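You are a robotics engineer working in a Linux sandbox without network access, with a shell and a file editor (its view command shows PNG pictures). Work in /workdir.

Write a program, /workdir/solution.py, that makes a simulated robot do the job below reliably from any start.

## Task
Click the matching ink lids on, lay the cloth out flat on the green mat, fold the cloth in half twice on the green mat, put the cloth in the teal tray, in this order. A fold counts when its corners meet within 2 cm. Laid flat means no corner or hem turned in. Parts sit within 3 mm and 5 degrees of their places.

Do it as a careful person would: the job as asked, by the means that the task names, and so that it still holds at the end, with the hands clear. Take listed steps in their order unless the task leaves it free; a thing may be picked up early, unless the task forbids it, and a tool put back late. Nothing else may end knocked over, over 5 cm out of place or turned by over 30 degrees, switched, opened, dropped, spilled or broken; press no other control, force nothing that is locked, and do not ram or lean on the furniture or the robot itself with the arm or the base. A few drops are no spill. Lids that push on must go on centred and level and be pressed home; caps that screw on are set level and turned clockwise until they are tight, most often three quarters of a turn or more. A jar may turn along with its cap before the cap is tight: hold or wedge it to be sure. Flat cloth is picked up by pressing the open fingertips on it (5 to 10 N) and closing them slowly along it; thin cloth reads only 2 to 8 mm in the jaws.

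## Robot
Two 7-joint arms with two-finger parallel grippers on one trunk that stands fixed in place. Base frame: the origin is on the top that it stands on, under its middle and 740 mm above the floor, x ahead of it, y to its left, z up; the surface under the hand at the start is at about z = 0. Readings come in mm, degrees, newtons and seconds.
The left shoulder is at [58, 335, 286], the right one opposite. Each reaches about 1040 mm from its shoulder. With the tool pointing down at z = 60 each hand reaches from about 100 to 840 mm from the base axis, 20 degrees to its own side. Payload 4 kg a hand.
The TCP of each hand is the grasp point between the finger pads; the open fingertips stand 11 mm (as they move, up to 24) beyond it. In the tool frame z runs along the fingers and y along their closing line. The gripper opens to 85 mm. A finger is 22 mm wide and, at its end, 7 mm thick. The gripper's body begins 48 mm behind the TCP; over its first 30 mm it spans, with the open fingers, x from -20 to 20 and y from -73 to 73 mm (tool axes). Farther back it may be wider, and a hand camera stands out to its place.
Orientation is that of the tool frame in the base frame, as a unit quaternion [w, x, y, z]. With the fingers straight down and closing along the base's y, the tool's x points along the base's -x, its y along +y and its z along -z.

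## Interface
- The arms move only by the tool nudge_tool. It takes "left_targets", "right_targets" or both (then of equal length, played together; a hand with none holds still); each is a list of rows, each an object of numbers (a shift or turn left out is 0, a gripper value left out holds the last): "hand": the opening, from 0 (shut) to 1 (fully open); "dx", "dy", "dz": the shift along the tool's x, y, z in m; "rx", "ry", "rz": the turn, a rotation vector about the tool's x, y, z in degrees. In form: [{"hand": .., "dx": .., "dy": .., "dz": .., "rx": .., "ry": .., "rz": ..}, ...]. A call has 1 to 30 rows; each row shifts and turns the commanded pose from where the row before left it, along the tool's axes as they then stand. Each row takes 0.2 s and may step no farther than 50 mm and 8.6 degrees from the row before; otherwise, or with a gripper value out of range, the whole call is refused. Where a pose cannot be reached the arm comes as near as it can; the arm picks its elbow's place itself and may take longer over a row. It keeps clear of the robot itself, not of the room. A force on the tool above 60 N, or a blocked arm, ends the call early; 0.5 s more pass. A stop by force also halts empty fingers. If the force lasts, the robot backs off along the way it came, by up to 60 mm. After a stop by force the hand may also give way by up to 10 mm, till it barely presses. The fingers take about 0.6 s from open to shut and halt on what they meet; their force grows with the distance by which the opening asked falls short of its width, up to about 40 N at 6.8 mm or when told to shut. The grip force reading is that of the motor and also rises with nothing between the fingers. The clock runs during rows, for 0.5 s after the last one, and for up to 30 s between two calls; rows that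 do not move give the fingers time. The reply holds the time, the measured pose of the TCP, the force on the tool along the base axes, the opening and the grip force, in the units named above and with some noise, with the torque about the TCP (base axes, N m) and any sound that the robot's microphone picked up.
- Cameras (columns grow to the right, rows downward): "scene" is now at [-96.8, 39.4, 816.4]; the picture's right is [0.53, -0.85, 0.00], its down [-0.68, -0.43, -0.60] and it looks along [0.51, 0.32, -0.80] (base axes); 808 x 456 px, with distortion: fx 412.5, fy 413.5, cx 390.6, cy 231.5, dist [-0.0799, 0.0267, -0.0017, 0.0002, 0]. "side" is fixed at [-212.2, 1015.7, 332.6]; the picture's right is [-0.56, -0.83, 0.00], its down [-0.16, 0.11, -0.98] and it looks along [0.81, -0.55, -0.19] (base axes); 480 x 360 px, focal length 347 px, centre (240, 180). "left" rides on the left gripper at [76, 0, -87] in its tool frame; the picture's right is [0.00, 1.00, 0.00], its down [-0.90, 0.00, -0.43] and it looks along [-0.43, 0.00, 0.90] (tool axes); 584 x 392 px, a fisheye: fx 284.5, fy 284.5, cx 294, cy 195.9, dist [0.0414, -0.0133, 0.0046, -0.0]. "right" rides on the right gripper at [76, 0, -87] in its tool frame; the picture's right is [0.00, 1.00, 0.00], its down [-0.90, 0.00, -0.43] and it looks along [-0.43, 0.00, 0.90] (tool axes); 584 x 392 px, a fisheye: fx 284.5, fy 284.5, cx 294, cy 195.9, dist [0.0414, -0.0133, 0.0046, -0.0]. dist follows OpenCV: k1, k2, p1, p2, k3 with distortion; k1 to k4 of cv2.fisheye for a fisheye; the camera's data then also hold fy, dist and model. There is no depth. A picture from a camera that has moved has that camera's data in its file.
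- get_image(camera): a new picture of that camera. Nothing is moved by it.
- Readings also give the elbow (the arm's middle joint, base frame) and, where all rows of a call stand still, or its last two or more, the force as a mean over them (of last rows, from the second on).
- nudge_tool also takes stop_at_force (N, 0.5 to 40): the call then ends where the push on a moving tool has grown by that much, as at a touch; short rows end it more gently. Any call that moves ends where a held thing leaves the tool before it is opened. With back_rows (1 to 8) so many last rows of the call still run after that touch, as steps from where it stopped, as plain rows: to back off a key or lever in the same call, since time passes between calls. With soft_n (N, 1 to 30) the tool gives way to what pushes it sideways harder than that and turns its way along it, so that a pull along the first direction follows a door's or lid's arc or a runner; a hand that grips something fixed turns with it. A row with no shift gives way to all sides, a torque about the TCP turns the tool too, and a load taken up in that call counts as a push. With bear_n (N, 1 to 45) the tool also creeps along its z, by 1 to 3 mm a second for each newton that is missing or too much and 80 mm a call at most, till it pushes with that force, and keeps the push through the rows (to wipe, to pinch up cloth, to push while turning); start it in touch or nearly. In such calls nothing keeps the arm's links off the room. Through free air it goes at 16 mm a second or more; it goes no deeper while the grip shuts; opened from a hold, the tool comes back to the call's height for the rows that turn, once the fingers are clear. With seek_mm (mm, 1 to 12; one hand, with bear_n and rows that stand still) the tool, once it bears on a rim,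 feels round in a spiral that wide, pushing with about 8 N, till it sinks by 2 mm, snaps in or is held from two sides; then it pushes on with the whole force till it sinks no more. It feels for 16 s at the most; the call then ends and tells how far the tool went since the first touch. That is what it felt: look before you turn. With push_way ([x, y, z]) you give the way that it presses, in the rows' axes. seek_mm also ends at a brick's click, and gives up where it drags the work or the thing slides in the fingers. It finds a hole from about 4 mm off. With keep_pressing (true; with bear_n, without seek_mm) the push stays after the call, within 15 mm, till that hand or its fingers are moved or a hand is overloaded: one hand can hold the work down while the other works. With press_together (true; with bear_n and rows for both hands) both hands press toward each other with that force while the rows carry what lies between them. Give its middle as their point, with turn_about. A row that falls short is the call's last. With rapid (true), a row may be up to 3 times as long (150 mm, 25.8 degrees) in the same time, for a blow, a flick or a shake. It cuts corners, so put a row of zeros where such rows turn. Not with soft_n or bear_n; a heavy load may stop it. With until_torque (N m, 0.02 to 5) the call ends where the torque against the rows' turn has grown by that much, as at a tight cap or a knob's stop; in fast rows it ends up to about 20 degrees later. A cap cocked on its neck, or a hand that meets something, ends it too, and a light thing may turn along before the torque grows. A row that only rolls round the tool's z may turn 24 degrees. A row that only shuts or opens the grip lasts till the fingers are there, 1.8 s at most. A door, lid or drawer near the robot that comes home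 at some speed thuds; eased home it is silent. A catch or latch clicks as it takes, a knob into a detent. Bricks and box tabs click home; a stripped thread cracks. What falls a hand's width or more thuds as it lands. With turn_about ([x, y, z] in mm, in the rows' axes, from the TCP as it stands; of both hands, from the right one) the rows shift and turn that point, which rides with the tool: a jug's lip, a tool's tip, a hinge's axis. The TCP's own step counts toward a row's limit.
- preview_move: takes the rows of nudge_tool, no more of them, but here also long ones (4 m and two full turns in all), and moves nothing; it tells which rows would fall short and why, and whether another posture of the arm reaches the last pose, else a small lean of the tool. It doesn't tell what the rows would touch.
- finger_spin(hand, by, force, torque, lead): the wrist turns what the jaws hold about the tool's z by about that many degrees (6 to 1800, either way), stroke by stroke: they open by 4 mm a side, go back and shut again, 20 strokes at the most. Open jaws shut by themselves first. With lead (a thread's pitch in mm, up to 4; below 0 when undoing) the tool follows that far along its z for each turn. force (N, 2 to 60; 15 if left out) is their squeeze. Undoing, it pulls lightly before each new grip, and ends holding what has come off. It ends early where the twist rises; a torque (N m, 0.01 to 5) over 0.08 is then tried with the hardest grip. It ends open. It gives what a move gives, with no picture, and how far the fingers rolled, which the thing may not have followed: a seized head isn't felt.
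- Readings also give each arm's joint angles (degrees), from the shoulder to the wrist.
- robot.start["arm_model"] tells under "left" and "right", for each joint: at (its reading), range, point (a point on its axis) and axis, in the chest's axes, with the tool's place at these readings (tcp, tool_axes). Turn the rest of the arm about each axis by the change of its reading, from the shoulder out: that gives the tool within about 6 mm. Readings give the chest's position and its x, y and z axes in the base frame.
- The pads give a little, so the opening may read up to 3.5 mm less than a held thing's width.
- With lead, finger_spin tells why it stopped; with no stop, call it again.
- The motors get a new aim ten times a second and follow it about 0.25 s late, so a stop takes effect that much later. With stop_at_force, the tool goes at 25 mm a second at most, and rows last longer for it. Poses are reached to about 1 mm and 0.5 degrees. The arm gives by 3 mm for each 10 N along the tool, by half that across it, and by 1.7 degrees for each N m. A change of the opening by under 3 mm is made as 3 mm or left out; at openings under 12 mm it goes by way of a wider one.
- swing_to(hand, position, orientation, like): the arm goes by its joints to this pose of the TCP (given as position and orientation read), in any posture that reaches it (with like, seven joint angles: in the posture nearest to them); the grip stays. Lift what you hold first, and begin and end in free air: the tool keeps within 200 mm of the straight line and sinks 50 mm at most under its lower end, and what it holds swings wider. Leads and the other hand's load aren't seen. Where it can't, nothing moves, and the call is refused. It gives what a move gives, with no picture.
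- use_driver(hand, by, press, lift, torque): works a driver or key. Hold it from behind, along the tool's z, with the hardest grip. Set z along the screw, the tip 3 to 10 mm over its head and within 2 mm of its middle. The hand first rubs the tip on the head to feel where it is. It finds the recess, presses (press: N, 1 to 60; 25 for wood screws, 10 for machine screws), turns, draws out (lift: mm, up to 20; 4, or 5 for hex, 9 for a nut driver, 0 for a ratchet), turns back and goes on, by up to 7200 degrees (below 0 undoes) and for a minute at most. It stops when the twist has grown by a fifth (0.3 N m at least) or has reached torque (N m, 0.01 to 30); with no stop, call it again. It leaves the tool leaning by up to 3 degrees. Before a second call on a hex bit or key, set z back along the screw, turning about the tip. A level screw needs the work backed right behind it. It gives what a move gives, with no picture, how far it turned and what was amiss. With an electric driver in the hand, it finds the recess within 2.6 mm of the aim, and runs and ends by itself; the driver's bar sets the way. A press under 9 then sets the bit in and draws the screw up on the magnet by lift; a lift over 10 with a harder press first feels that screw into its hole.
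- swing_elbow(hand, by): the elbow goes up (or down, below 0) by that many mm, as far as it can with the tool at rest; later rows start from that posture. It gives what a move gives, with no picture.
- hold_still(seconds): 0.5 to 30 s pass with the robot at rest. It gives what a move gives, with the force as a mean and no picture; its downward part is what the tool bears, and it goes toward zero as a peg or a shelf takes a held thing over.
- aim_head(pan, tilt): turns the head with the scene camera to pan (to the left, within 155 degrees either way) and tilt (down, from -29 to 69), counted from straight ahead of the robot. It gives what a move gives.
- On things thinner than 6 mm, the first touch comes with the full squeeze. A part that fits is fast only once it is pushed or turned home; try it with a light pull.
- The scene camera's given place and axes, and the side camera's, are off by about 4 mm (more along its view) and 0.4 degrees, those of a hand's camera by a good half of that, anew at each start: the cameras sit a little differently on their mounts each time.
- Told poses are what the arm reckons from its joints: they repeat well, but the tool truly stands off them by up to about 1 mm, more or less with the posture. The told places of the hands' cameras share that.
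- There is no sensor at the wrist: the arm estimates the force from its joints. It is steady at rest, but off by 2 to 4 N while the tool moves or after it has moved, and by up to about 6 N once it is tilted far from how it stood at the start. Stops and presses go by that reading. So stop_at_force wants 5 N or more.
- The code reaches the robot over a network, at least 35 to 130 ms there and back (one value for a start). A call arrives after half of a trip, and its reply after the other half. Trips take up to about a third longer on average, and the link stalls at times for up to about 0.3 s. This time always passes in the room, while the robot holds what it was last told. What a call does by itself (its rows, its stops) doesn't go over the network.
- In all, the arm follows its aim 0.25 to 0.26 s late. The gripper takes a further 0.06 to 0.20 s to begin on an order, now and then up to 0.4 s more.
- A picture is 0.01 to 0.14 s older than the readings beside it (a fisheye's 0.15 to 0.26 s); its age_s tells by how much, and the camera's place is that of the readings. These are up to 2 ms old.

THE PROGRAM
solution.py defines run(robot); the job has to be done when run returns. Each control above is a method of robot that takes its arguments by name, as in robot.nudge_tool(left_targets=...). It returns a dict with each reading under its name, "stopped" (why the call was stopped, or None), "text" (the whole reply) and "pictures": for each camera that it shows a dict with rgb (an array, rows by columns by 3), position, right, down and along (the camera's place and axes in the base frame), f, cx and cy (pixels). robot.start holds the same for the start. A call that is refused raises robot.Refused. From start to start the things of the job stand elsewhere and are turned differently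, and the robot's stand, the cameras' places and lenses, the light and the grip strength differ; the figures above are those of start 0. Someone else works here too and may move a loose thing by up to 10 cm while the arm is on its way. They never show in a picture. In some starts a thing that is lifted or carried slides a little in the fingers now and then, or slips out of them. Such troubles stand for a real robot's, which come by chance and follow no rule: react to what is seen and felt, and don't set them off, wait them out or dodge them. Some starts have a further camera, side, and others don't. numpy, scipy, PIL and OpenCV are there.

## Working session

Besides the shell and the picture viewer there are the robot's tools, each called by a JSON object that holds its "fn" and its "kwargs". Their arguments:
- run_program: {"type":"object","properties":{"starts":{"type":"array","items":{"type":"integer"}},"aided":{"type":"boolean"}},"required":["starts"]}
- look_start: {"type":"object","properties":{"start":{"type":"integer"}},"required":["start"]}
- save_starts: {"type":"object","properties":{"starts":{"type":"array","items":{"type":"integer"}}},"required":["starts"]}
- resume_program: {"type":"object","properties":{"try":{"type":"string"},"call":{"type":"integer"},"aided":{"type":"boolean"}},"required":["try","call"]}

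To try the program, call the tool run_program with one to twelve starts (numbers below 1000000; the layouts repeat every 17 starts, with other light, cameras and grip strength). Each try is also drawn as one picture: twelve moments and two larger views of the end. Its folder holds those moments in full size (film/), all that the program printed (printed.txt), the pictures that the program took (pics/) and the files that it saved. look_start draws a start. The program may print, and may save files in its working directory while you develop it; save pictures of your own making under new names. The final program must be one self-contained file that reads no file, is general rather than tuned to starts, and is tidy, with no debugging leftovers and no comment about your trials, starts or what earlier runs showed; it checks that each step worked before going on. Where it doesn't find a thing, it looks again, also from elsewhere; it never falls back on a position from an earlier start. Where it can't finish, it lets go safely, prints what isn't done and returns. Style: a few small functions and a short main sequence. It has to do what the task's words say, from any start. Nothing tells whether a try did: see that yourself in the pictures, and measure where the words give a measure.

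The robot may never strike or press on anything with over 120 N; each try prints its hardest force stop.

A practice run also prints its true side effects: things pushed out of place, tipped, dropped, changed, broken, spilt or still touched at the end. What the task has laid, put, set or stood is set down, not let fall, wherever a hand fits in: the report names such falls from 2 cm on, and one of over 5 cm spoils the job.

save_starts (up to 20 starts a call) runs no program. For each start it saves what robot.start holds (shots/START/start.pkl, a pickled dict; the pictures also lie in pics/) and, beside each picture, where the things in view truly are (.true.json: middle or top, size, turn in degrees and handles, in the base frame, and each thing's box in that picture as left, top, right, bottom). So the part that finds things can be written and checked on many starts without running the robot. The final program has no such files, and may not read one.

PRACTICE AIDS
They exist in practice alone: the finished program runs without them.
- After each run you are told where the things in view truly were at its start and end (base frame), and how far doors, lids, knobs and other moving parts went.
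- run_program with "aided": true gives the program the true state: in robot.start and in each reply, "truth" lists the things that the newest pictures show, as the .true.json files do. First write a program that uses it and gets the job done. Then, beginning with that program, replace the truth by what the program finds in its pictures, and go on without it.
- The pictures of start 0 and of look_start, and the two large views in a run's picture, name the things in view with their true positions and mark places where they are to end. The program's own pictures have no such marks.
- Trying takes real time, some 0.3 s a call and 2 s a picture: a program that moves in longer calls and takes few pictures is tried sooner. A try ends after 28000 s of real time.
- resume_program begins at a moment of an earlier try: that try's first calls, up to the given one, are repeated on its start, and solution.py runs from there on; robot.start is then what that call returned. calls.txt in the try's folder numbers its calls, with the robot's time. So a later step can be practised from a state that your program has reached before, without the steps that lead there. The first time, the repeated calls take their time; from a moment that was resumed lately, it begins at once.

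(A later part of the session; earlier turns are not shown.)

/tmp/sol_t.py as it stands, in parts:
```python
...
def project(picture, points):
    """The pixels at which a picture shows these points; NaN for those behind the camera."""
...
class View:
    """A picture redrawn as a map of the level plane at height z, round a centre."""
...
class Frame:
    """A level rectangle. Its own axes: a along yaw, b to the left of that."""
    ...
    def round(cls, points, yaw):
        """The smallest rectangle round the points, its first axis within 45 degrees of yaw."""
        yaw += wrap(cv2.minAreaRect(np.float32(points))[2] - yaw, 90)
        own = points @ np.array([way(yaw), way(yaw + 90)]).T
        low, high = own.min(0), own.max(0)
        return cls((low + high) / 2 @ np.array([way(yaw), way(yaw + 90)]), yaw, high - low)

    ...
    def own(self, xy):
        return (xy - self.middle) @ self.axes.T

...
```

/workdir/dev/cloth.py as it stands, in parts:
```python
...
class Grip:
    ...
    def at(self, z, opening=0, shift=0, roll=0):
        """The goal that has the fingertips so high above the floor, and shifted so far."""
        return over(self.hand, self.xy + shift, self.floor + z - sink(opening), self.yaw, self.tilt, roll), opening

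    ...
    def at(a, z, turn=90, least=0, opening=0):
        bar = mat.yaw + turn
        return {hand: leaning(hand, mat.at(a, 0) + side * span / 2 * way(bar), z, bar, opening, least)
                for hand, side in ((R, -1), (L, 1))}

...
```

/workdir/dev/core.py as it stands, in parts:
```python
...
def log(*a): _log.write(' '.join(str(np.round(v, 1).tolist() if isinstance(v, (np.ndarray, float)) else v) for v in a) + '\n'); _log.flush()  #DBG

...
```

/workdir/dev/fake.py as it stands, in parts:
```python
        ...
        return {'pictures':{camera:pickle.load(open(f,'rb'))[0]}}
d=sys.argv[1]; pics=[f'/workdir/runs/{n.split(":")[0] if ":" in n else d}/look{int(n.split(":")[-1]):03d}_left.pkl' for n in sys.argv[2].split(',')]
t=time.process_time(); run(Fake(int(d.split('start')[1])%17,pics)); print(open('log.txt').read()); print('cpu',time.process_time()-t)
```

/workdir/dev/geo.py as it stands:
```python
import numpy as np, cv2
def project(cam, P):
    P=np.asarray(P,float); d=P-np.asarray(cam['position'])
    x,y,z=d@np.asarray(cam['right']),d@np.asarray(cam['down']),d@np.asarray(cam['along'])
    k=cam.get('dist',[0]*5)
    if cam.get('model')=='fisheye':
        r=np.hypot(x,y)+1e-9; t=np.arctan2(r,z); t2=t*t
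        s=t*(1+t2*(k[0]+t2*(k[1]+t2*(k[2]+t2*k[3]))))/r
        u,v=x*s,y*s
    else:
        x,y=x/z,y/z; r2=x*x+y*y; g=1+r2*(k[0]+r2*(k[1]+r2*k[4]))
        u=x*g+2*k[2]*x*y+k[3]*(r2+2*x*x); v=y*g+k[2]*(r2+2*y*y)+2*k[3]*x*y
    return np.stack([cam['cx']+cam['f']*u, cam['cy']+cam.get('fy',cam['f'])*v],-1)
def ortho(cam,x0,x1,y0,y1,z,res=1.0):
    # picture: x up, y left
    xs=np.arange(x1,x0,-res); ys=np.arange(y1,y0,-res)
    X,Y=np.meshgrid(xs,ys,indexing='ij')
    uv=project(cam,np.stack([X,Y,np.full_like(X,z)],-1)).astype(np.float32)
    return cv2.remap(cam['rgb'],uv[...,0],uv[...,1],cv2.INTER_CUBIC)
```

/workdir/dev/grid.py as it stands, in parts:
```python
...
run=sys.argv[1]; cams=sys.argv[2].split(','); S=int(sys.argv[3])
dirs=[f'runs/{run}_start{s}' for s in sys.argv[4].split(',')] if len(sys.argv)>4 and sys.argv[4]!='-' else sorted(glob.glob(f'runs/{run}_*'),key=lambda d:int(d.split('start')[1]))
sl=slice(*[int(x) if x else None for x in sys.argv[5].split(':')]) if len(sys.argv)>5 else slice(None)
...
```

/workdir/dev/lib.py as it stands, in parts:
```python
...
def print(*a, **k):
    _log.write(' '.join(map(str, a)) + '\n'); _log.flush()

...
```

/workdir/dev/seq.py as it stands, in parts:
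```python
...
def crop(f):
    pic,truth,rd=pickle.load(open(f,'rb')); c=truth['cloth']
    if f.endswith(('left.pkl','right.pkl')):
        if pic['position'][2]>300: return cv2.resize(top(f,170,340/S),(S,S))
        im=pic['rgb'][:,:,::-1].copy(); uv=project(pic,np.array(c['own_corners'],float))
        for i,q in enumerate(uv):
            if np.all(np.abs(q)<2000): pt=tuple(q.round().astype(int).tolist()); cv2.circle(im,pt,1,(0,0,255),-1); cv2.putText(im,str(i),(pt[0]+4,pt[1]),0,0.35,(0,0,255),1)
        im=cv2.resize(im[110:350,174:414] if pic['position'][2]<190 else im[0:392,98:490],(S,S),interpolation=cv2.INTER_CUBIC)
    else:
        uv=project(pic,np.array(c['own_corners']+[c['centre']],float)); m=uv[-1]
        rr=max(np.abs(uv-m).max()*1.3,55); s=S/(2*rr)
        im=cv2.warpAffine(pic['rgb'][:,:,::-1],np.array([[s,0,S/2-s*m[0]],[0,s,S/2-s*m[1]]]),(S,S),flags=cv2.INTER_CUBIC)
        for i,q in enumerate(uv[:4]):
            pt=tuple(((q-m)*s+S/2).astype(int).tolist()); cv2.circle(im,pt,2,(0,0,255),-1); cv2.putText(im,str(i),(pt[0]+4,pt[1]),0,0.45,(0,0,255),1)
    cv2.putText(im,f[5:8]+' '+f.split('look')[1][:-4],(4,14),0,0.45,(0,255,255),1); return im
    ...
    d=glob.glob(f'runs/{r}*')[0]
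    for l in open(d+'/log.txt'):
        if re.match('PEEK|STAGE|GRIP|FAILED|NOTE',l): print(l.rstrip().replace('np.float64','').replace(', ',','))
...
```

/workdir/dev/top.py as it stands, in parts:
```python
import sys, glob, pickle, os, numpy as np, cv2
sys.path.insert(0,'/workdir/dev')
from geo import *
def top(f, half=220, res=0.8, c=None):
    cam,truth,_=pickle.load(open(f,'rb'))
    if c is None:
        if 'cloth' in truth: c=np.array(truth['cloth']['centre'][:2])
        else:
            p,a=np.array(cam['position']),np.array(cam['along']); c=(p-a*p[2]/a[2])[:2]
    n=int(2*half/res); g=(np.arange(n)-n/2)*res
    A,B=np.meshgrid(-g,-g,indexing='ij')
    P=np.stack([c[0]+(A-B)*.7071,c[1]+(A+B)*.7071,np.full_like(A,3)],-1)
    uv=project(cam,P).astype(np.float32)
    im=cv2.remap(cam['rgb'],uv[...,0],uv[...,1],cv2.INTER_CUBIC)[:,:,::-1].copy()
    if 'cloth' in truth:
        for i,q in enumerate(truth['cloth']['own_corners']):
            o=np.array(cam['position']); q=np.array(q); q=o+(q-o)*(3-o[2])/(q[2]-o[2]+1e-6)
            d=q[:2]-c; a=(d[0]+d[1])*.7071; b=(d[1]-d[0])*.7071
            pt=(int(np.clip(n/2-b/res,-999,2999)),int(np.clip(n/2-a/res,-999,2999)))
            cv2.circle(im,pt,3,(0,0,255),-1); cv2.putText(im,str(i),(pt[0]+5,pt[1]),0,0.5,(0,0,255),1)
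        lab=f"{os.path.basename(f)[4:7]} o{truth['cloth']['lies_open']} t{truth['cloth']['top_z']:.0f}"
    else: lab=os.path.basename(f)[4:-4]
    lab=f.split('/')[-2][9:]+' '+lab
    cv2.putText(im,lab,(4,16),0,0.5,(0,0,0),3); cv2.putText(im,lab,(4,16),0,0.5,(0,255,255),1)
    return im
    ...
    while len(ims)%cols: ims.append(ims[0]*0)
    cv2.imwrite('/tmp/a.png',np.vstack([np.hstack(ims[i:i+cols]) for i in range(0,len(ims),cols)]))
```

```bash
cd /workdir; cat > dev/stage.py <<'EOF'
# python3 dev/stage.py RUN SIZE 'from-regex' 'to-regex' [starts] : one row per start, looks between two log marks (last occurrence of from)
import pickle,cv2,numpy as np,sys,glob,re
sys.path.insert(0,'/workdir/dev'); from geo import project
from top import top
run,S,a,b=sys.argv[1],int(sys.argv[2]),sys.argv[3],sys.argv[4]
dirs=[f'runs/{run}_start{s}' for s in sys.argv[5].split(',')] if len(sys.argv)>5 and sys.argv[5]!='-' else sorted(glob.glob(f'runs/{run}_*'),key=lambda d:int(d.split('start')[1]))
half=int(sys.argv[6]) if len(sys.argv)>6 else 190
back=int(sys.argv[7]) if len(sys.argv)>7 else 1
def crop(f):
    pic,truth,rd=pickle.load(open(f,'rb')); c=truth['cloth']
    if f.endswith(('left.pkl','right.pkl')):
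        if pic['position'][2]>300: return cv2.resize(top(f,half,2*half/S),(S,S))
        im=pic['rgb'][:,:,::-1].copy(); uv=project(pic,np.array(c['own_corners'],float))
        for i,q in enumerate(uv):
            if np.all(np.abs(q)<2000): pt=tuple(q.round().astype(int).tolist()); cv2.circle(im,pt,1,(0,0,255),-1)
        im=cv2.resize(im[110:350,174:414] if pic['position'][2]<190 else im[0:392,98:490],(S,S),interpolation=cv2.INTER_CUBIC)
    else:
        uv=project(pic,np.array(c['own_corners']+[c['centre']],float)); m=uv[-1]
        rr=max(np.abs(uv-m).max()*1.3,55); s=S/(2*rr)
        im=cv2.warpAffine(pic['rgb'][:,:,::-1],np.array([[s,0,S/2-s*m[0]],[0,s,S/2-s*m[1]]]),(S,S),flags=cv2.INTER_CUBIC)
        for i,q in enumerate(uv[:4]):
            pt=tuple(((q-m)*s+S/2).astype(int).tolist()); cv2.circle(im,pt,2,(0,0,255),-1); cv2.putText(im,str(i),(pt[0]+4,pt[1]),0,0.45,(0,0,255),1)
    cv2.putText(im,f.split('/')[1][9:]+' '+f.split('look')[1][:-4],(4,14),0,0.45,(0,255,255),1); return im
rows=[]
for d in dirs:
    ls=open(d+'/log.txt').read().split('\n'); st=[i for i,l in enumerate(ls) if re.match(a,l)]
    if not st: continue
    i=st[0]; j=next((k for k in range(i+1,len(ls)) if re.match(b,ls[k])),len(ls))
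    pics=[(k,m) for k,l in enumerate(ls) for m in [re.match(r'\[(\d+)\] picture (\w+)',l)] if m]
    pre=[m for k,m in pics if k<i]
    sel=(pre[-back:] if back else [])+[m for k,m in pics if i<=k<=j]
    rows.append([crop(f'{d}/look{int(m.group(1)):03d}_{m.group(2)}.pkl') for m in sel])
W=1800//S; n=min(max(map(len,rows)),W); per=max(1,W//n); blank=rows[0][0]*0
rows=[r[k:k+n] for r in rows for k in range(0,max(len(r),1),n)]
rows=[r+[blank]*(n-len(r)) for r in rows]
while len(rows)%per: rows.append([blank]*n)
cv2.imwrite('/tmp/a.png',np.vstack([np.hstack(sum(rows[i:i+per],[])) for i in range(0,len(rows),per)]))
EOF
python3 dev/stage.py 082 225 'STAGE FLAT' 'VERDICT 1'
```

```text
(no output)
```

View /tmp/a.png

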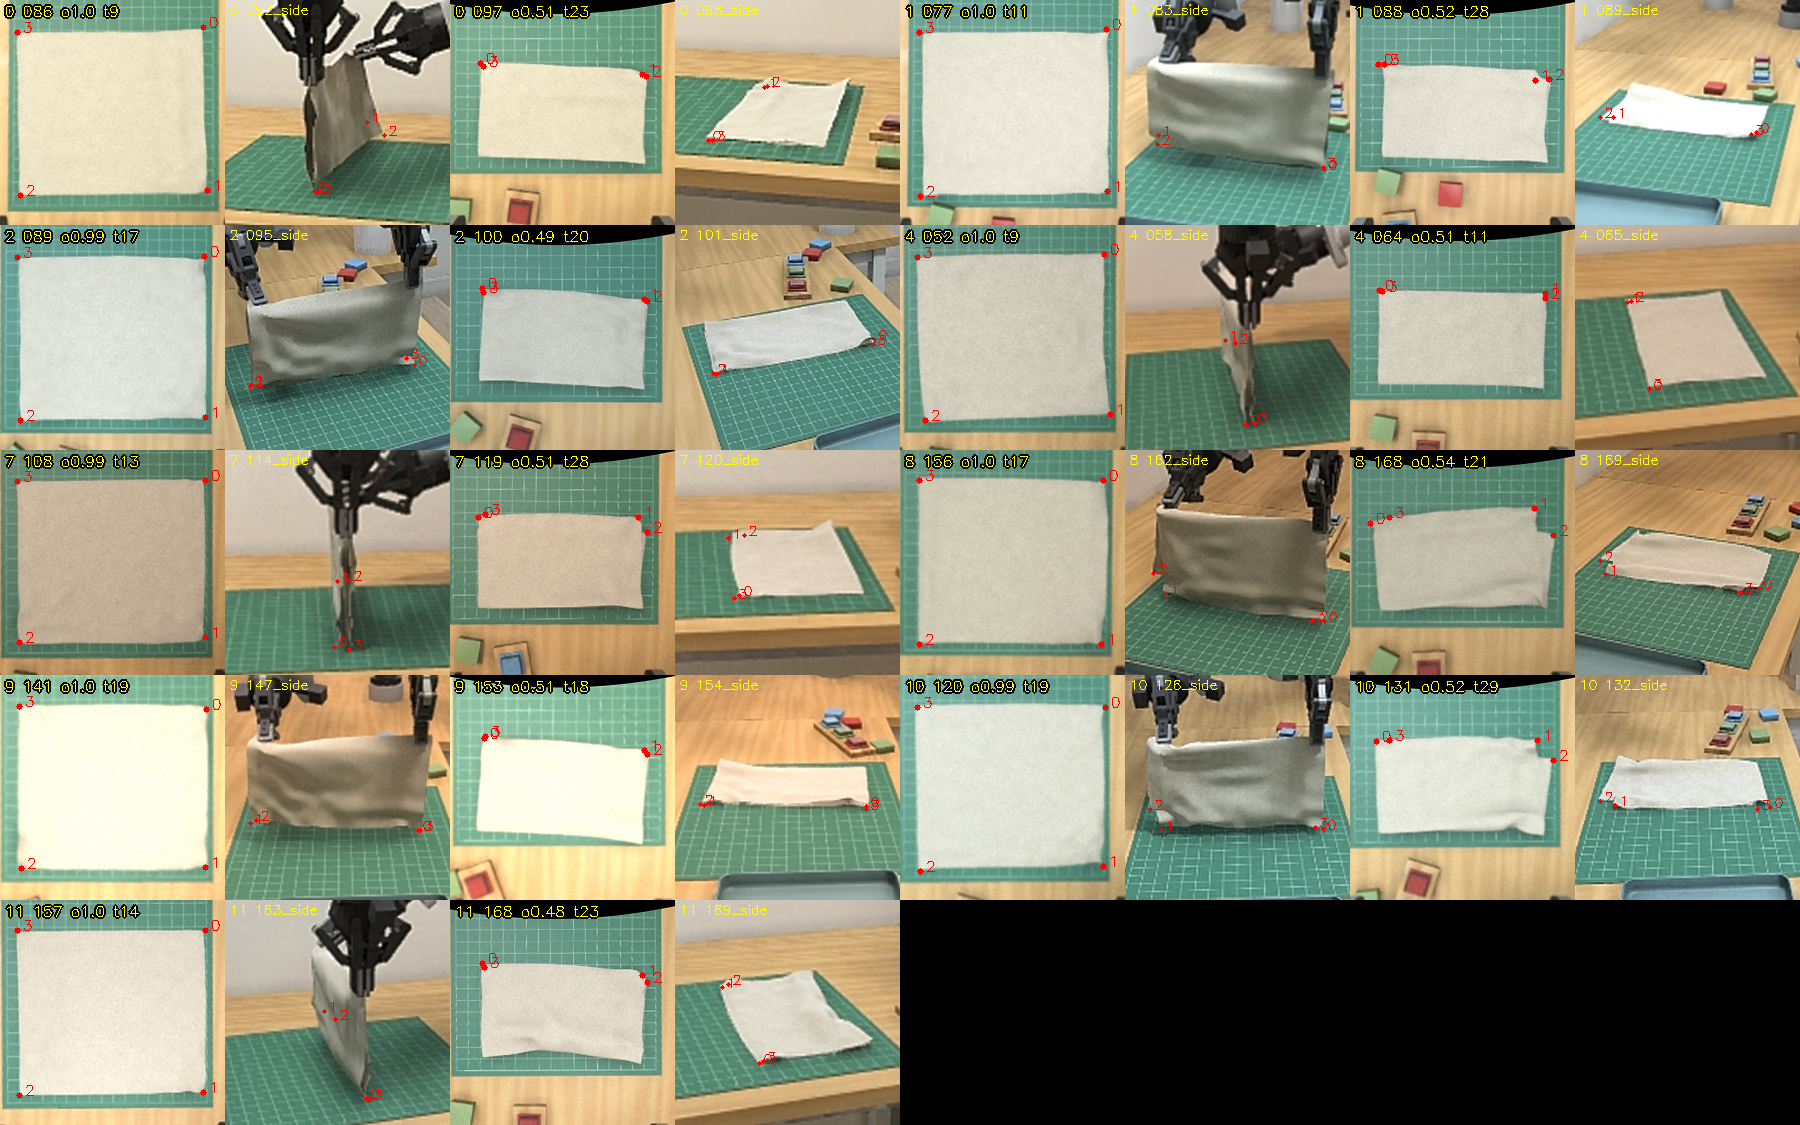

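```bash
cd /workdir; for s in 0 1 2 4 7 8 9 10 11; do echo "== $s"; awk '/^STAGE FLAT/{f=1} /^STAGE STRIP/{f=0} f' runs/082_start$s/log.txt | grep -v picture | sed -n '3,6p;9p' | sed 's/np.float64//g; s/, /,/g; s/gf=[0-9.]*//g' | cut -c1-230; done; python3 dev/stage.py 082 257 'VERDICT 1' 'VERDICT 2' 0,2,4,7,9,11 130 0
```

```text
== 0
[88] t=177.9 r n=3 p=[565.0,398.9,24.9,46.0,35.6,0.5] F=[-1.1,-2.4,7.4] w=50.7  l n=3 p=[743.2,578.9,23.0,46.1,2.4,-0.2] F=[-1.5,-1.1,9.1] w=50.3  
NOTE [[-1.1,-2.4,7.4],[-1.5,-1.1,9.1]]
[89] t=182.7 r n=10 p=[565.6,399.5,28.5,46.1,35.6,0.3] F=[-1.3,-2.1,6.7] w=1.9  l n=10 p=[744.1,579.2,26.2,46.4,2.6,-0.5] F=[0.3,1.4,7.6] w=2.2  
GRIP [(1.9,(35.0)),(2.2,(2.0))]
PEEK hang1 [[6,122,15],[-8,-139,48],[-37,-141,26],[1,123,14]] pairs [5.0,36.0] all 267 open 0.1
== 1
[79] t=192.8 r n=3 p=[576.7,382.9,25.6,45.8,33.4,-0.0] F=[1.5,-2.7,6.1] w=51.3  l n=3 p=[744.7,564.6,23.7,46.0,2.3,0.4] F=[-3.2,-3.4,9.6] w=51.3  
NOTE [[1.5,-2.7,6.1],[-3.2,-3.4,9.6]]
[80] t=200.5 r n=10 p=[576.7,384.0,29.1,45.6,33.7,0.3] F=[2.7,-1.4,8.5] w=2.3  l n=10 p=[746.1,565.4,27.5,45.8,2.7,-0.1] F=[-0.2,-3.3,9.4] w=6.0  
GRIP [(2.3,(33.0)),(6.0,(2.0))]
PEEK hang1 [[12,127,16],[-4,-141,39],[-11,-148,20],[11,125,18]] pairs [3.0,21.0] all 276 open 0.1
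== 2
[91] t=223.7 r n=3 p=[539.8,415.4,26.0,45.9,35.1,0.0] F=[-0.3,-5.1,9.9] w=50.3  l n=3 p=[712.3,594.2,24.7,46.4,0.3,0.1] F=[-6.5,-4.0,17.6] w=51.3  ['stops so far: 1,the hardest at 60 N']
NOTE [[-0.3,-5.1,9.9],[-6.5,-4.0,17.6]]
[92] t=232.7 r n=10 p=[541.6,414.7,28.6,45.9,35.5,0.0] F=[2.4,-2.8,8.2] w=2.0  l n=10 p=[714.7,595.4,28.4,46.3,0.7,-0.1] F=[-2.9,-0.3,14.4] w=6.5  ['stops so far: 1,the hardest at 60 N']
GRIP [(2.0,(35.0)),(6.5,(0.0))]
PEEK hang1 [[12,121,16],[4,-146,38],[-17,-146,21],[-19,121,12]] pairs [31.0,27.0] all 269 open 0.1
== 4
[54] t=125.5 r n=3 p=[579.3,382.6,26.4,47.5,33.8,-0.2] F=[0.8,-0.6,7.5] w=51.1  l n=3 p=[746.6,569.3,24.5,47.6,2.7,0.1] F=[-4.2,-0.4,12.0] w=50.9  
NOTE [[0.8,-0.6,7.5],[-4.2,-0.4,12.0]]
[55] t=133.6 r n=10 p=[580.0,383.5,29.4,47.3,33.8,0.0] F=[2.1,1.9,6.4] w=2.4  l n=10 p=[747.8,570.2,28.0,47.7,2.6,-0.4] F=[-0.5,0.5,9.6] w=4.8  
GRIP [(2.4,(33.0)),(4.8,(2.0))]
PEEK hang1 [[13,122,13],[13,-151,29],[-6,-148,23],[2,125,14]] pairs [12.0,20.0] all 276 open 0.1
== 7
[110] t=231.0 r n=3 p=[576.7,389.0,25.0,46.6,34.9,-0.6] F=[-1.7,-0.7,8.3] w=50.8  l n=3 p=[749.4,570.0,25.1,46.1,2.5,0.4] F=[-2.1,-1.6,13.5] w=50.0  
NOTE [[-1.7,-0.7,8.3],[-2.1,-1.6,13.5]]
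[111] t=238.8 r n=10 p=[578.8,388.8,28.3,46.2,34.7,-0.1] F=[3.3,-0.4,6.9] w=2.4  l n=10 p=[750.0,572.5,28.7,46.3,2.9,0.0] F=[-1.0,0.2,13.2] w=4.8  
GRIP [(2.4,(34.0)),(4.8,(2.0))]
PEEK hang1 [[18,124,14],[4,-139,25],[-16,-147,23],[-1,124,11]] pairs [20.0,21.0] all 274 open 0.1
== 8
[158] t=340.5 r n=3 p=[570.2,385.1,26.1,44.7,33.4,0.3] F=[-1.1,-3.2,8.0] w=50.3  l n=3 p=[752.5,563.7,25.5,45.0,3.1,-0.0] F=[-3.7,-0.1,14.2] w=50.7  
NOTE [[-1.1,-3.2,8.0],[-3.7,-0.1,14.2]]
[159] t=348.8 r n=10 p=[569.9,387.2,29.8,44.6,33.6,0.4] F=[-1.1,0.6,5.9] w=5.1  l n=10 p=[754.9,563.0,28.9,44.8,3.6,-0.4] F=[1.5,0.3,11.8] w=2.3  
GRIP [(5.1,(33.0)),(2.3,(3.0))]
PEEK hang1 [[25,136,22],[9,-135,9],[2,-161,40],[12,115,12]] pairs [26.0,41.0] all 298 open 0.1
== 9
[143] t=310.6 r n=3 p=[576.1,384.9,26.4,45.7,33.8,-0.4] F=[-0.5,-3.1,7.3] w=50.4  l n=3 p=[749.4,559.7,24.9,45.5,2.2,-0.1] F=[-2.5,-1.7,12.2] w=49.2  
NOTE [[-0.5,-3.1,7.3],[-2.5,-1.7,12.2]]
[144] t=319.3 r n=10 p=[576.9,385.6,28.3,45.7,33.8,-0.3] F=[2.1,-0.3,4.5] w=5.1  l n=10 p=[749.8,561.1,27.9,45.7,2.2,-0.3] F=[-0.5,0.3,11.2] w=2.4  
GRIP [(5.1,(33.0)),(2.4,(2.0))]
PEEK hang1 [[15,121,19],[13,-144,37],[-9,-139,32],[6,126,15]] pairs [11.0,23.0] all 271 open 0.1
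== 10
[122] t=239.5 r n=3 p=[576.6,391.8,26.0,45.2,35.7,0.4] F=[-4.0,-3.5,9.1] w=51.2  l n=3 p=[750.3,566.6,23.3,45.3,3.1,-0.0] F=[-2.5,-0.3,11.5] w=50.8  
NOTE [[-4.0,-3.5,9.1],[-2.5,-0.3,11.5]]
[123] t=248.5 r n=10 p=[575.4,393.2,28.8,45.3,35.8,0.6] F=[-3.4,1.8,6.3] w=2.0  l n=10 p=[751.3,566.9,26.6,45.6,3.1,-0.6] F=[1.0,-0.1,9.2] w=4.8  
GRIP [(2.0,(35.0)),(4.8,(3.0))]
PEEK hang1 [[15,129,15],[14,-137,20],[-22,-156,40],[11,115,18]] pairs [15.0,45.0] all 289 open 0.1
== 11
[159] t=360.6 r n=3 p=[539.7,355.1,26.1,46.3,24.3,0.3] F=[-2.1,-2.8,9.0] w=50.4  l n=3 p=[715.4,530.4,21.0,46.3,0.6,-0.1] F=[-1.9,-2.8,13.1] w=61.9  
NOTE [[-2.1,-2.8,9.0],[-1.9,-2.8,13.1]]
[160] t=374.5 r n=10 p=[541.0,355.5,29.0,46.0,24.3,0.1] F=[-1.2,0.6,7.1] w=3.6  l n=10 p=[716.2,532.6,27.4,46.2,1.0,-0.0] F=[-0.4,2.0,12.1] w=7.6  
GRIP [(3.6,(24.0)),(7.6,(0.0))]
PEEK hang1 [[-1,124,8],[-5,-139,44],[-27,-150,24],[-4,127,8]] pairs [4.0,32.0] all 278 open 0.1
```

View /tmp/a.png

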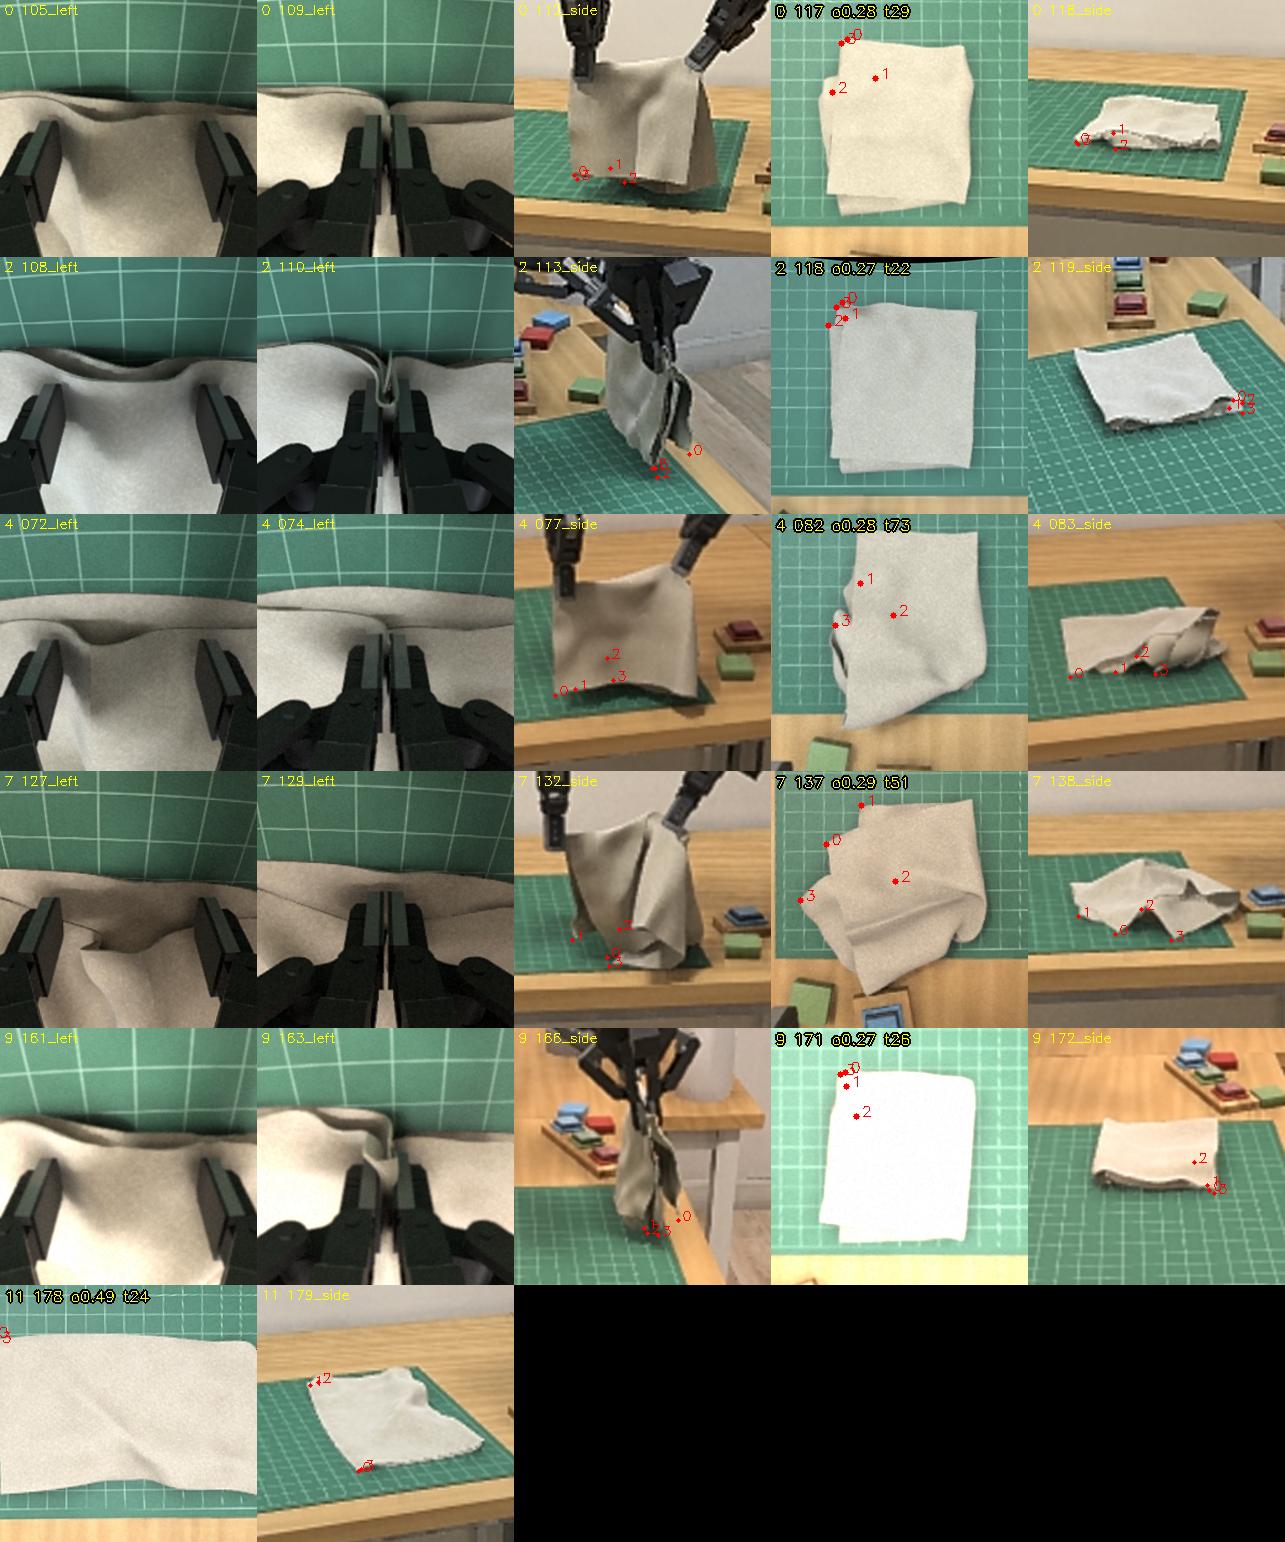

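```bash
cd /workdir; python3 dev/stage.py 082 180 'PASS' 'STAGE FLAT' 3,6,8 215 0; for s in 3 6 8; do echo == $s; grep -E "^PASS|flat\?|FLAWS|picture left" runs/082_start$s/log.txt | sed 's/ picture left.*//; s/, /,/g' | tr '\n' ' ' | sed 's/PASS/\nPASS/g; s/FLAWS [^(]*(/F(/g' | sed -E 's/(F\([^)]*\),\([^)]*\))[^ ]*/\1/g' | cut -c1-900; done
```

```text
== 3
[2] [4] [6] [8] [10] [12] 
PASS [-1.0,0.0] [[-382.0,-205.0],[-340.0,-77.0]] [27]    flat? [207.9,175.6,202.6,221.5] 109.4 28.8    flat? [207.9,175.6,202.6,221.5] 109.4 28.8 
PASS [0.0,1.0] [[-300.0,-87.0],[-483.0,-57.0]] [42]    flat? [254.6,217.2,262.6,236.8] 57.8 25.1 F(60,[-1,1]),(59,[-1,0]) [48]    flat? [275.5,212.1,290.3,255.4] 62.9 29.4 F(54,[-1,0]),(51,[-1,-1]) [59]    flat? [311.9,213.6,309.3,219.9] 61.4 7.0 F(52,[-1,0]),(44,[-1,-1]) [65]    flat? [280.8,250.2,306.0,246.3] 31.2 13.1 F(24,[-1,1]),(22,[-1,0]) [75]    flat? [311.4,223.8,285.6,224.5] 51.2 21.8 F(45,[-1,-1]),(36,[-1,1]) [81]    flat? [265.8,250.6,282.5,253.9] 46.2 20.5 F(34,[-1,-1]),(21,[-1,1])    flat? [265.8,250.6,282.5,253.9] 46.2 20.5 
PASS [0.0,-1.0] [[-108.0,-138.0],[103.0,-103.0]] [95]    flat? [258.0,282.1,236.5,270.2] 41.8 11.4 F(42,[-1,1]),(30,[-1,0]) [101]    flat? [261.0,307.7,237.6,282.5] 37.4 16.2 F(30,[-1,0]),(28,[-1,1]) [111]    flat? [250.8,304.4,234.4,293.2] 40.6 12.3 F(30,[-1,0]),(26,[-1,1]) [117]    flat? [273.7,264.2,307.2,251.6] 38.3 15.0 F(20,[-1,1]),(16,[-1,-1]) [127]    flat? [288.6,274.7,305.9,266.8] 23.4 13.9 F(14,[-1,0]),(9,[-1,-1]) [137]    flat? [263.4,296.2,251.6,297.0] 23.4 10.6 F(15,[-1,1]),(15,[-1,0])    flat? [263.4,296.2,251.6,297.0] 23.4 10.6 
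PASS [0.0,1.0] [[53.0,128.0],[-163.0,118.0]] [151]    flat? [276.6,274.7,263.3,269.6] 42.4 13.4 F(39,[1,1]),(28,[0,1]) [157]    flat? [292.8,272.8,282.3,269.3] 29.7 21.2 F(24,[1,1]),(8,[-1,-1]) [163]    flat? [293.8,273.8,275.8,273.9] 36.2 45.7 F(23,[1,1]),(10,[-1,-1])    flat? [293.8,273.8,275.8,273.9] 36.2 45.7 
PASS [0.0,-1.0] [[-132.0,-106.0],[106.0,-113.0]] [177]    flat? [259.8,250.3,278.2,271.2] 52.2 12.7 F(45,[-1,-1]),(31,[0,-1]) [183]    flat? [284.6,263.5,307.6,273.8] 27.4 20.3 F(21,[-1,-1]),(1,[1,-1]) [189]    flat? [283.3,267.6,303.4,272.7] 28.7 18.9 F(17,[-1,-1]),(4,[1,-1]) [195]    flat? [284.3,269.7,300.2,272.6] 27.7 23.5 F(16,[-1,-1]),(7,[1,-1])    flat? [284.3,269.7,300.2,272.6] 27.7 23.5 
PASS [0.0,1.0] [[70.0,110.0],[-166.0,107.0]] [209]    flat? [277.4,313.4,257.0,256.7] 55.0 26.9 F(18,[-1,-1]),(15,[-1,1]) [219]    flat? [281.1,267.3,319.3,266.6] 30.9 19.6 F(19,[-1,-1]),(4,[-1,1])    flat? [281.1,267.3,319.3,266.6] 30.9 19.6 
== 6
[2] [4] [6] [8] [10] [12] 
PASS [-1.0,0.0] [[-425.0,-171.0],[-406.0,-20.0]] [26]    flat? [192.0,259.6,276.9,258.9] 83.0 26.9    flat? [192.0,259.6,276.9,258.9] 83.0 26.9 
PASS [0.0,1.0] [[-298.0,-60.0],[-519.0,-89.0]] [41]    flat? [225.5,220.9,294.8,258.9] 86.5 34.1 F(72,[-1,1]),(40,[-1,-1]) [47]    flat? [277.1,320.3,274.7,260.9] 37.3 44.7 F(35,[-1,-1]),(-1,[1,0]) [53]    flat? [278.7,312.9,274.7,271.5] 37.3 34.3 F(25,[-1,-1]),(0,[-1,0]) [59] [61]    flat? [279.6,315.1,278.0,256.7] 34.0 40.7 F(28,[-1,-1]),(-1,[-1,1]) [67]    flat? [285.1,317.3,280.0,269.6] 32.0 38.2 F(20,[-1,-1]),(-2,[0,-1]) [73]    flat? [272.9,308.8,274.8,288.6] 23.4 25.6 F(16,[-1,-1]),(0,[1,0]) [79] [81]    flat? [302.3,260.2,311.0,276.9] 14.8 17.5 
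PASS [1.0,0.0] [[54.0,-173.0],[65.0,102.0]] [95]    flat? [176.0,310.1,252.5,142.4] 136.0 41.6    flat? [176.0,310.1,252.5,142.4] 136.0 41.6 
PASS [0.0,1.0] [[-227.0,-20.0],[-411.0,-134.0]] [110]    flat? [272.5,301.6,256.0,250.3] 56.0 36.3 F(33,[-1,-1]),(21,[1,0]) [121] [123]    flat? [267.4,293.5,248.2,284.3] 27.7 26.7 F(19,[-1,-1]),(16,[1,1]) [133] [135]    flat? [280.6,299.9,245.0,271.8] 40.2 38.5 F(20,[-1,-1]),(18,[1,1]) [141]    flat? [279.2,310.6,239.7,258.0] 54.0 32.1 F(25,[-1,-1]),(24,[1,1])    flat? [279.2,310.6,239.7,258.0] 54.0 32.1 
PASS [1.0,0.0] [[71.0,-141.0],[50.0,132.0]] [155]    flat? [119.3,275.3,186.5,190.5] 155.7 32.6    flat? [119.3,275.3,186.5,190.5] 155.7 32.6 
PASS [1.0,0.0] [[-238.0,-21.0],[-223.0,-256.0]] [161]    flat? [117.9,261.5,194.7,193.3] 157.1 33.1    flat? [117.9,261.5,194.7,193.3] 157.1 33.1 
== 8
[2] [4] [6] [8] [10] [12] 
PASS [-1.0,0.0] [[-380.0,-211.0],[-337.0,-79.0]] [27]    flat? [189.9,170.6,160.3,203.7] 141.4 46.9    flat? [189.9,170.6,160.3,203.7] 141.4 46.9 
PASS [0.0,1.0] [[-346.0,-89.0],[-513.0,-87.0]] [42]    flat? [273.8,242.1,274.9,260.1] 38.2 17.1 F(37,[1,-1]),(21,[1,0]) [48]    flat? [310.8,240.8,303.1,273.7] 34.2 24.4 F(24,[1,-1]),(9,[1,0]) [54]    flat? [307.7,256.1,307.5,272.1] 18.9 26.2 F(12,[0,-1]),(8,[-1,-1]) [64]    flat? [310.9,262.0,304.9,272.8] 13.0 13.1 F(5,[1,-1]),(1,[1,0]) [66]    flat? [312.0,264.2,306.1,272.8] 10.8 13.7 F(4,[1,-1]),(1,[1,0])    flat? [312.0,264.2,306.1,272.8] 10.8 13.7 
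PASS [0.0,-1.0] [[-147.0,-131.0],[81.0,-135.0]] [80]    flat? [289.0,253.2,271.6,275.8] 40.4 16.8 F(31,[0,-1]),(29,[1,-1]) [86]    flat? [309.7,266.2,308.7,273.7] 8.8 12.6 F(3,[1,-1]),(2,[-1,-1]) [88]    flat? [309.7,268.4,308.7,273.7] 6.6 12.6 F(3,[1,-1]),(1,[-1,-1])    flat? [309.7,268.4,308.7,273.7] 6.6 12.6 
PASS [0.0,1.0] [[90.0,130.0],[-147.0,129.0]] [102]    flat? [256.8,260.2,289.6,270.6] 51.8 27.1 F(37,[-1,-1]),(14,[1,1]) [108]    flat? [283.2,262.6,307.1,275.8] 28.8 19.3 F(19,[-1,-1]),(4,[1,-1]) [114] [116]    flat? [297.6,269.9,310.8,275.2] 14.4 12.7 F(9,[-1,-1]),(2,[1,-1]) [122] [124]    flat? [302.0,271.6,310.8,275.2] 10.0 10.4 F(2,[1,-1]),(2,[-1,-1]) [130]    flat? [292.8,269.4,310.2,271.6] 19.2 10.2 F(6,[-1,1]),(4,[0,1]) [136]    flat? [297.5,267.3,309.0,274.3] 14.5 8.2 F(6,[-1,-1]),(3,[1,-1])    flat? [297.5,267.3,309.0,274.3] 14.5 8.2 
PASS [0.0,-1.0] [[-163.0,-109.0],[66.0,-145.0]] [150]    flat? [276.8,269.5,284.3,276.8] 35.2 9.7 F(23,[-1,-1]),(20,[0,-1]) [156]    flat? [305.5,272.6,309.7,276.8] 6.5 11.0    flat? [305.5,272.6,309.7,276.8] 6.5 11.0 [168] 
```

View /tmp/a.png

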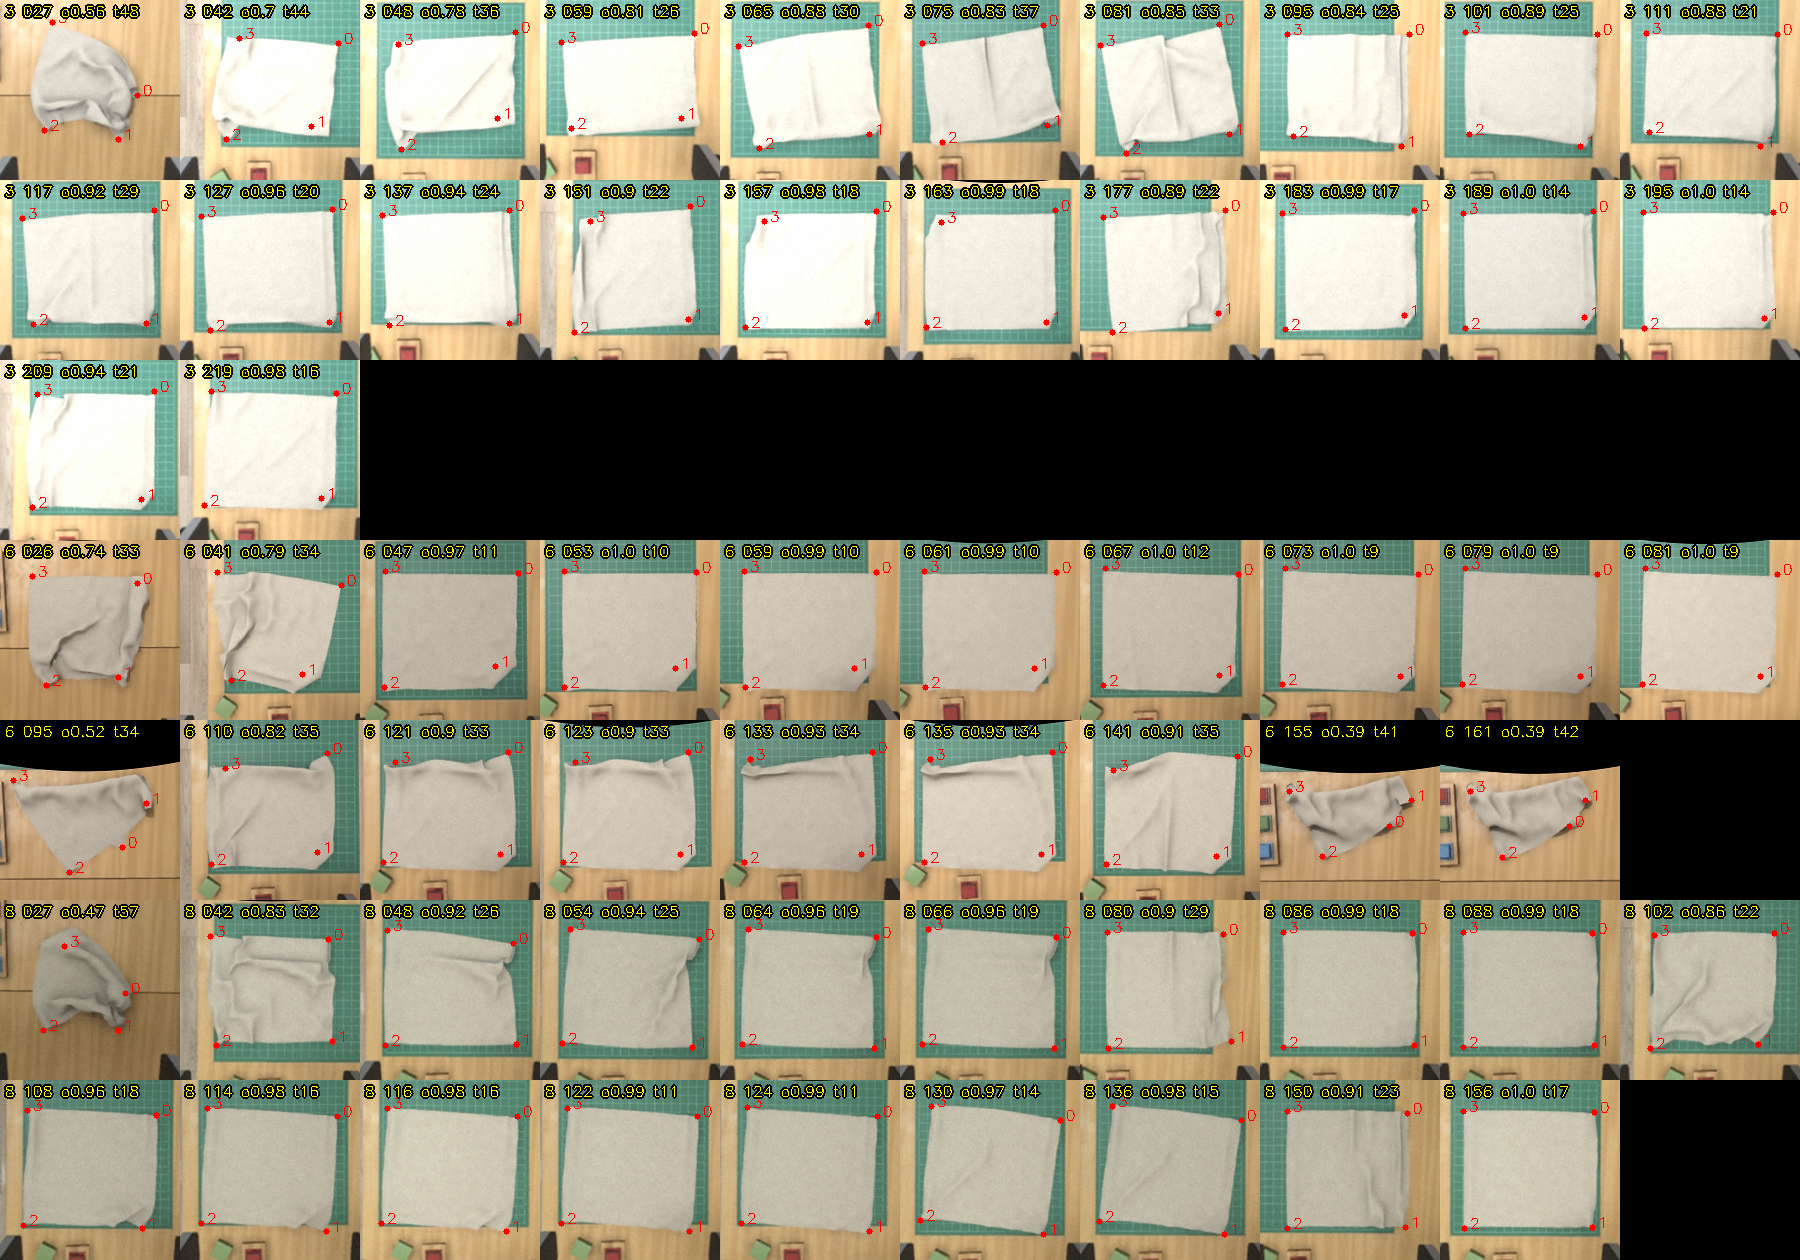

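```bash
cd /workdir; cat > /tmp/edge.py <<'EOF'
exec(open('/workdir/dev/load.py').read())
import glob,json
ims=[]
for s in range(12):
    pic,truth,_=pickle.load(open(f'/workdir/runs/082_start{s}/look004_left.pkl','rb'))
    T={t['name']:t for t in json.load(open(glob.glob(f'/workdir/shots/{s}/pics/*scene*.true.json')[0]))['things']}
    mat=Frame(np.array(T['green mat']['top'][:2]),45,(380,360))
    v=View(pic,mat.at(0,200),200,0,1.0)
    bs=np.arange(160,260); out=[]
    for a in (-130,-60,10):
        pts=np.array([[mat.at(a+d,b) for b in bs] for d in range(-20,21,4)]).reshape(-1,2)
        bl=v.at(v.blueness,pts).reshape(-1,len(bs)).mean(0); rd=v.at(v.redness,pts).reshape(-1,len(bs)).mean(0)
        i=np.argmax(np.gradient(ndimage.gaussian_filter1d(bl,1.5))[30:])+30; j=np.argmax(np.gradient(ndimage.gaussian_filter1d(rd,1.5))[:32])
        out.append((int(bs[j]),int(bs[i]),round(float(bl[i-8]),2),round(float(bl[min(i+8,99)]),2)))
    print(s,T['green mat']['top'],T['green mat']['yaw'],out, np.round(mat.own(pic['position'][:2])))
EOF
python3 /tmp/edge.py; cat dev/load.py; cat dev/padgeo.py | head -30
```

```text
0 [677.0, 500.0, 2.0] -135.0 [(179, 220, -0.36, -0.17), (179, 219, -0.33, -0.15), (179, 220, -0.31, -0.17)] [-2. -0.]
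1 [677.0, 500.0, 2.0] -135.0 [(174, 215, -0.3, -0.1), (174, 215, -0.28, -0.12), (174, 214, -0.25, -0.11)] [-7. -2.]
2 [641.0, 535.0, 2.0] -135.0 [(177, 217, -0.27, -0.08), (177, 217, -0.24, -0.07), (176, 217, -0.23, -0.08)] [-4. -1.]
3 [641.0, 535.0, 2.0] -135.0 [(177, 217, -0.28, -0.09), (176, 217, -0.24, -0.1), (176, 218, -0.2, -0.09)] [-3.  3.]
4 [677.0, 500.0, 2.0] -135.0 [(178, 218, -0.31, -0.11), (178, 218, -0.27, -0.09), (178, 219, -0.25, -0.11)] [-4.  2.]
5 [677.0, 500.0, 2.0] -135.0 [(181, 221, -0.29, -0.1), (181, 221, -0.27, -0.07), (181, 222, -0.25, -0.1)] [-0.  5.]
6 [677.0, 500.0, 2.0] -135.0 [(183, 223, -0.32, -0.11), (183, 223, -0.29, -0.13), (183, 224, -0.27, -0.12)] [-8.  0.]
7 [677.0, 500.0, 2.0] -135.0 [(180, 220, -0.38, -0.16), (180, 220, -0.34, -0.14), (180, 221, -0.31, -0.17)] [-3.  3.]
8 [677.0, 500.0, 2.0] -135.0 [(179, 220, -0.34, -0.13), (179, 220, -0.3, -0.11), (179, 221, -0.29, -0.13)] [-1.  1.]
9 [677.0, 500.0, 2.0] -135.0 [(180, 221, -0.35, -0.15), (180, 220, -0.32, -0.12), (180, 221, -0.31, -0.16)] [-2.  1.]
10 [677.0, 500.0, 2.0] -135.0 [(179, 220, -0.29, -0.1), (179, 220, -0.26, -0.1), (180, 221, -0.23, -0.1)] [-0.  2.]
11 [641.0, 464.0, 2.0] -135.0 [(178, 218, -0.31, -0.12), (178, 218, -0.28, -0.09), (178, 219, -0.26, -0.12)] [-2.  1.]
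import os,glob,json,sys
os.chdir('/tmp')
exec(''.join(open('/workdir/dev/'+f).read() for f in ('core.py','vision.py','lids.py','table.py','cloth.py')))
os.chdir('/workdir')
import sys,pickle,glob,numpy as np,cv2
sys.path.insert(0,'/workdir/dev')
from geo import *
way=lambda a: np.array([np.cos(np.radians(a)),np.sin(np.radians(a))])
rows=[]
for f in ['runs/009_start6/look005_left.pkl','runs/009_start6/look007_left.pkl','runs/009_start6/look009_left.pkl']:
    cam,T,_=pickle.load(open(f,'rb'))
    c=np.array(T['ink pad block']['centre'][:2]); y=T['ink pad block']['yaw']+180
    r=[]
    for z in (15,25):
        res=0.22
        A,B=np.meshgrid(np.arange(-100,100,res),np.arange(35,-35,-res))
        P=np.dstack([c+A[...,None]*way(y)+B[...,None]*way(y+90),np.full_like(A,z)])
        uv=project(cam,P).astype(np.float32)
        im=cv2.remap(cam['rgb'],uv[...,0],uv[...,1],cv2.INTER_CUBIC)[:,:,::-1].copy()
        for a in range(-100,100,10):
            x=int((a+100)/res); cv2.line(im,(x,0),(x,12),(0,0,0),1); cv2.putText(im,str(a),(x-10,25),0,0.35,(0,0,0),1)
        for bb in range(-30,31,10):
            x=int((35-bb)/res); cv2.line(im,(0,x),(12,x),(0,0,0),1)
        r.append(im)
    rows.append(np.hstack(r))
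cv2.imwrite('/tmp/a.png',np.vstack(rows))
```

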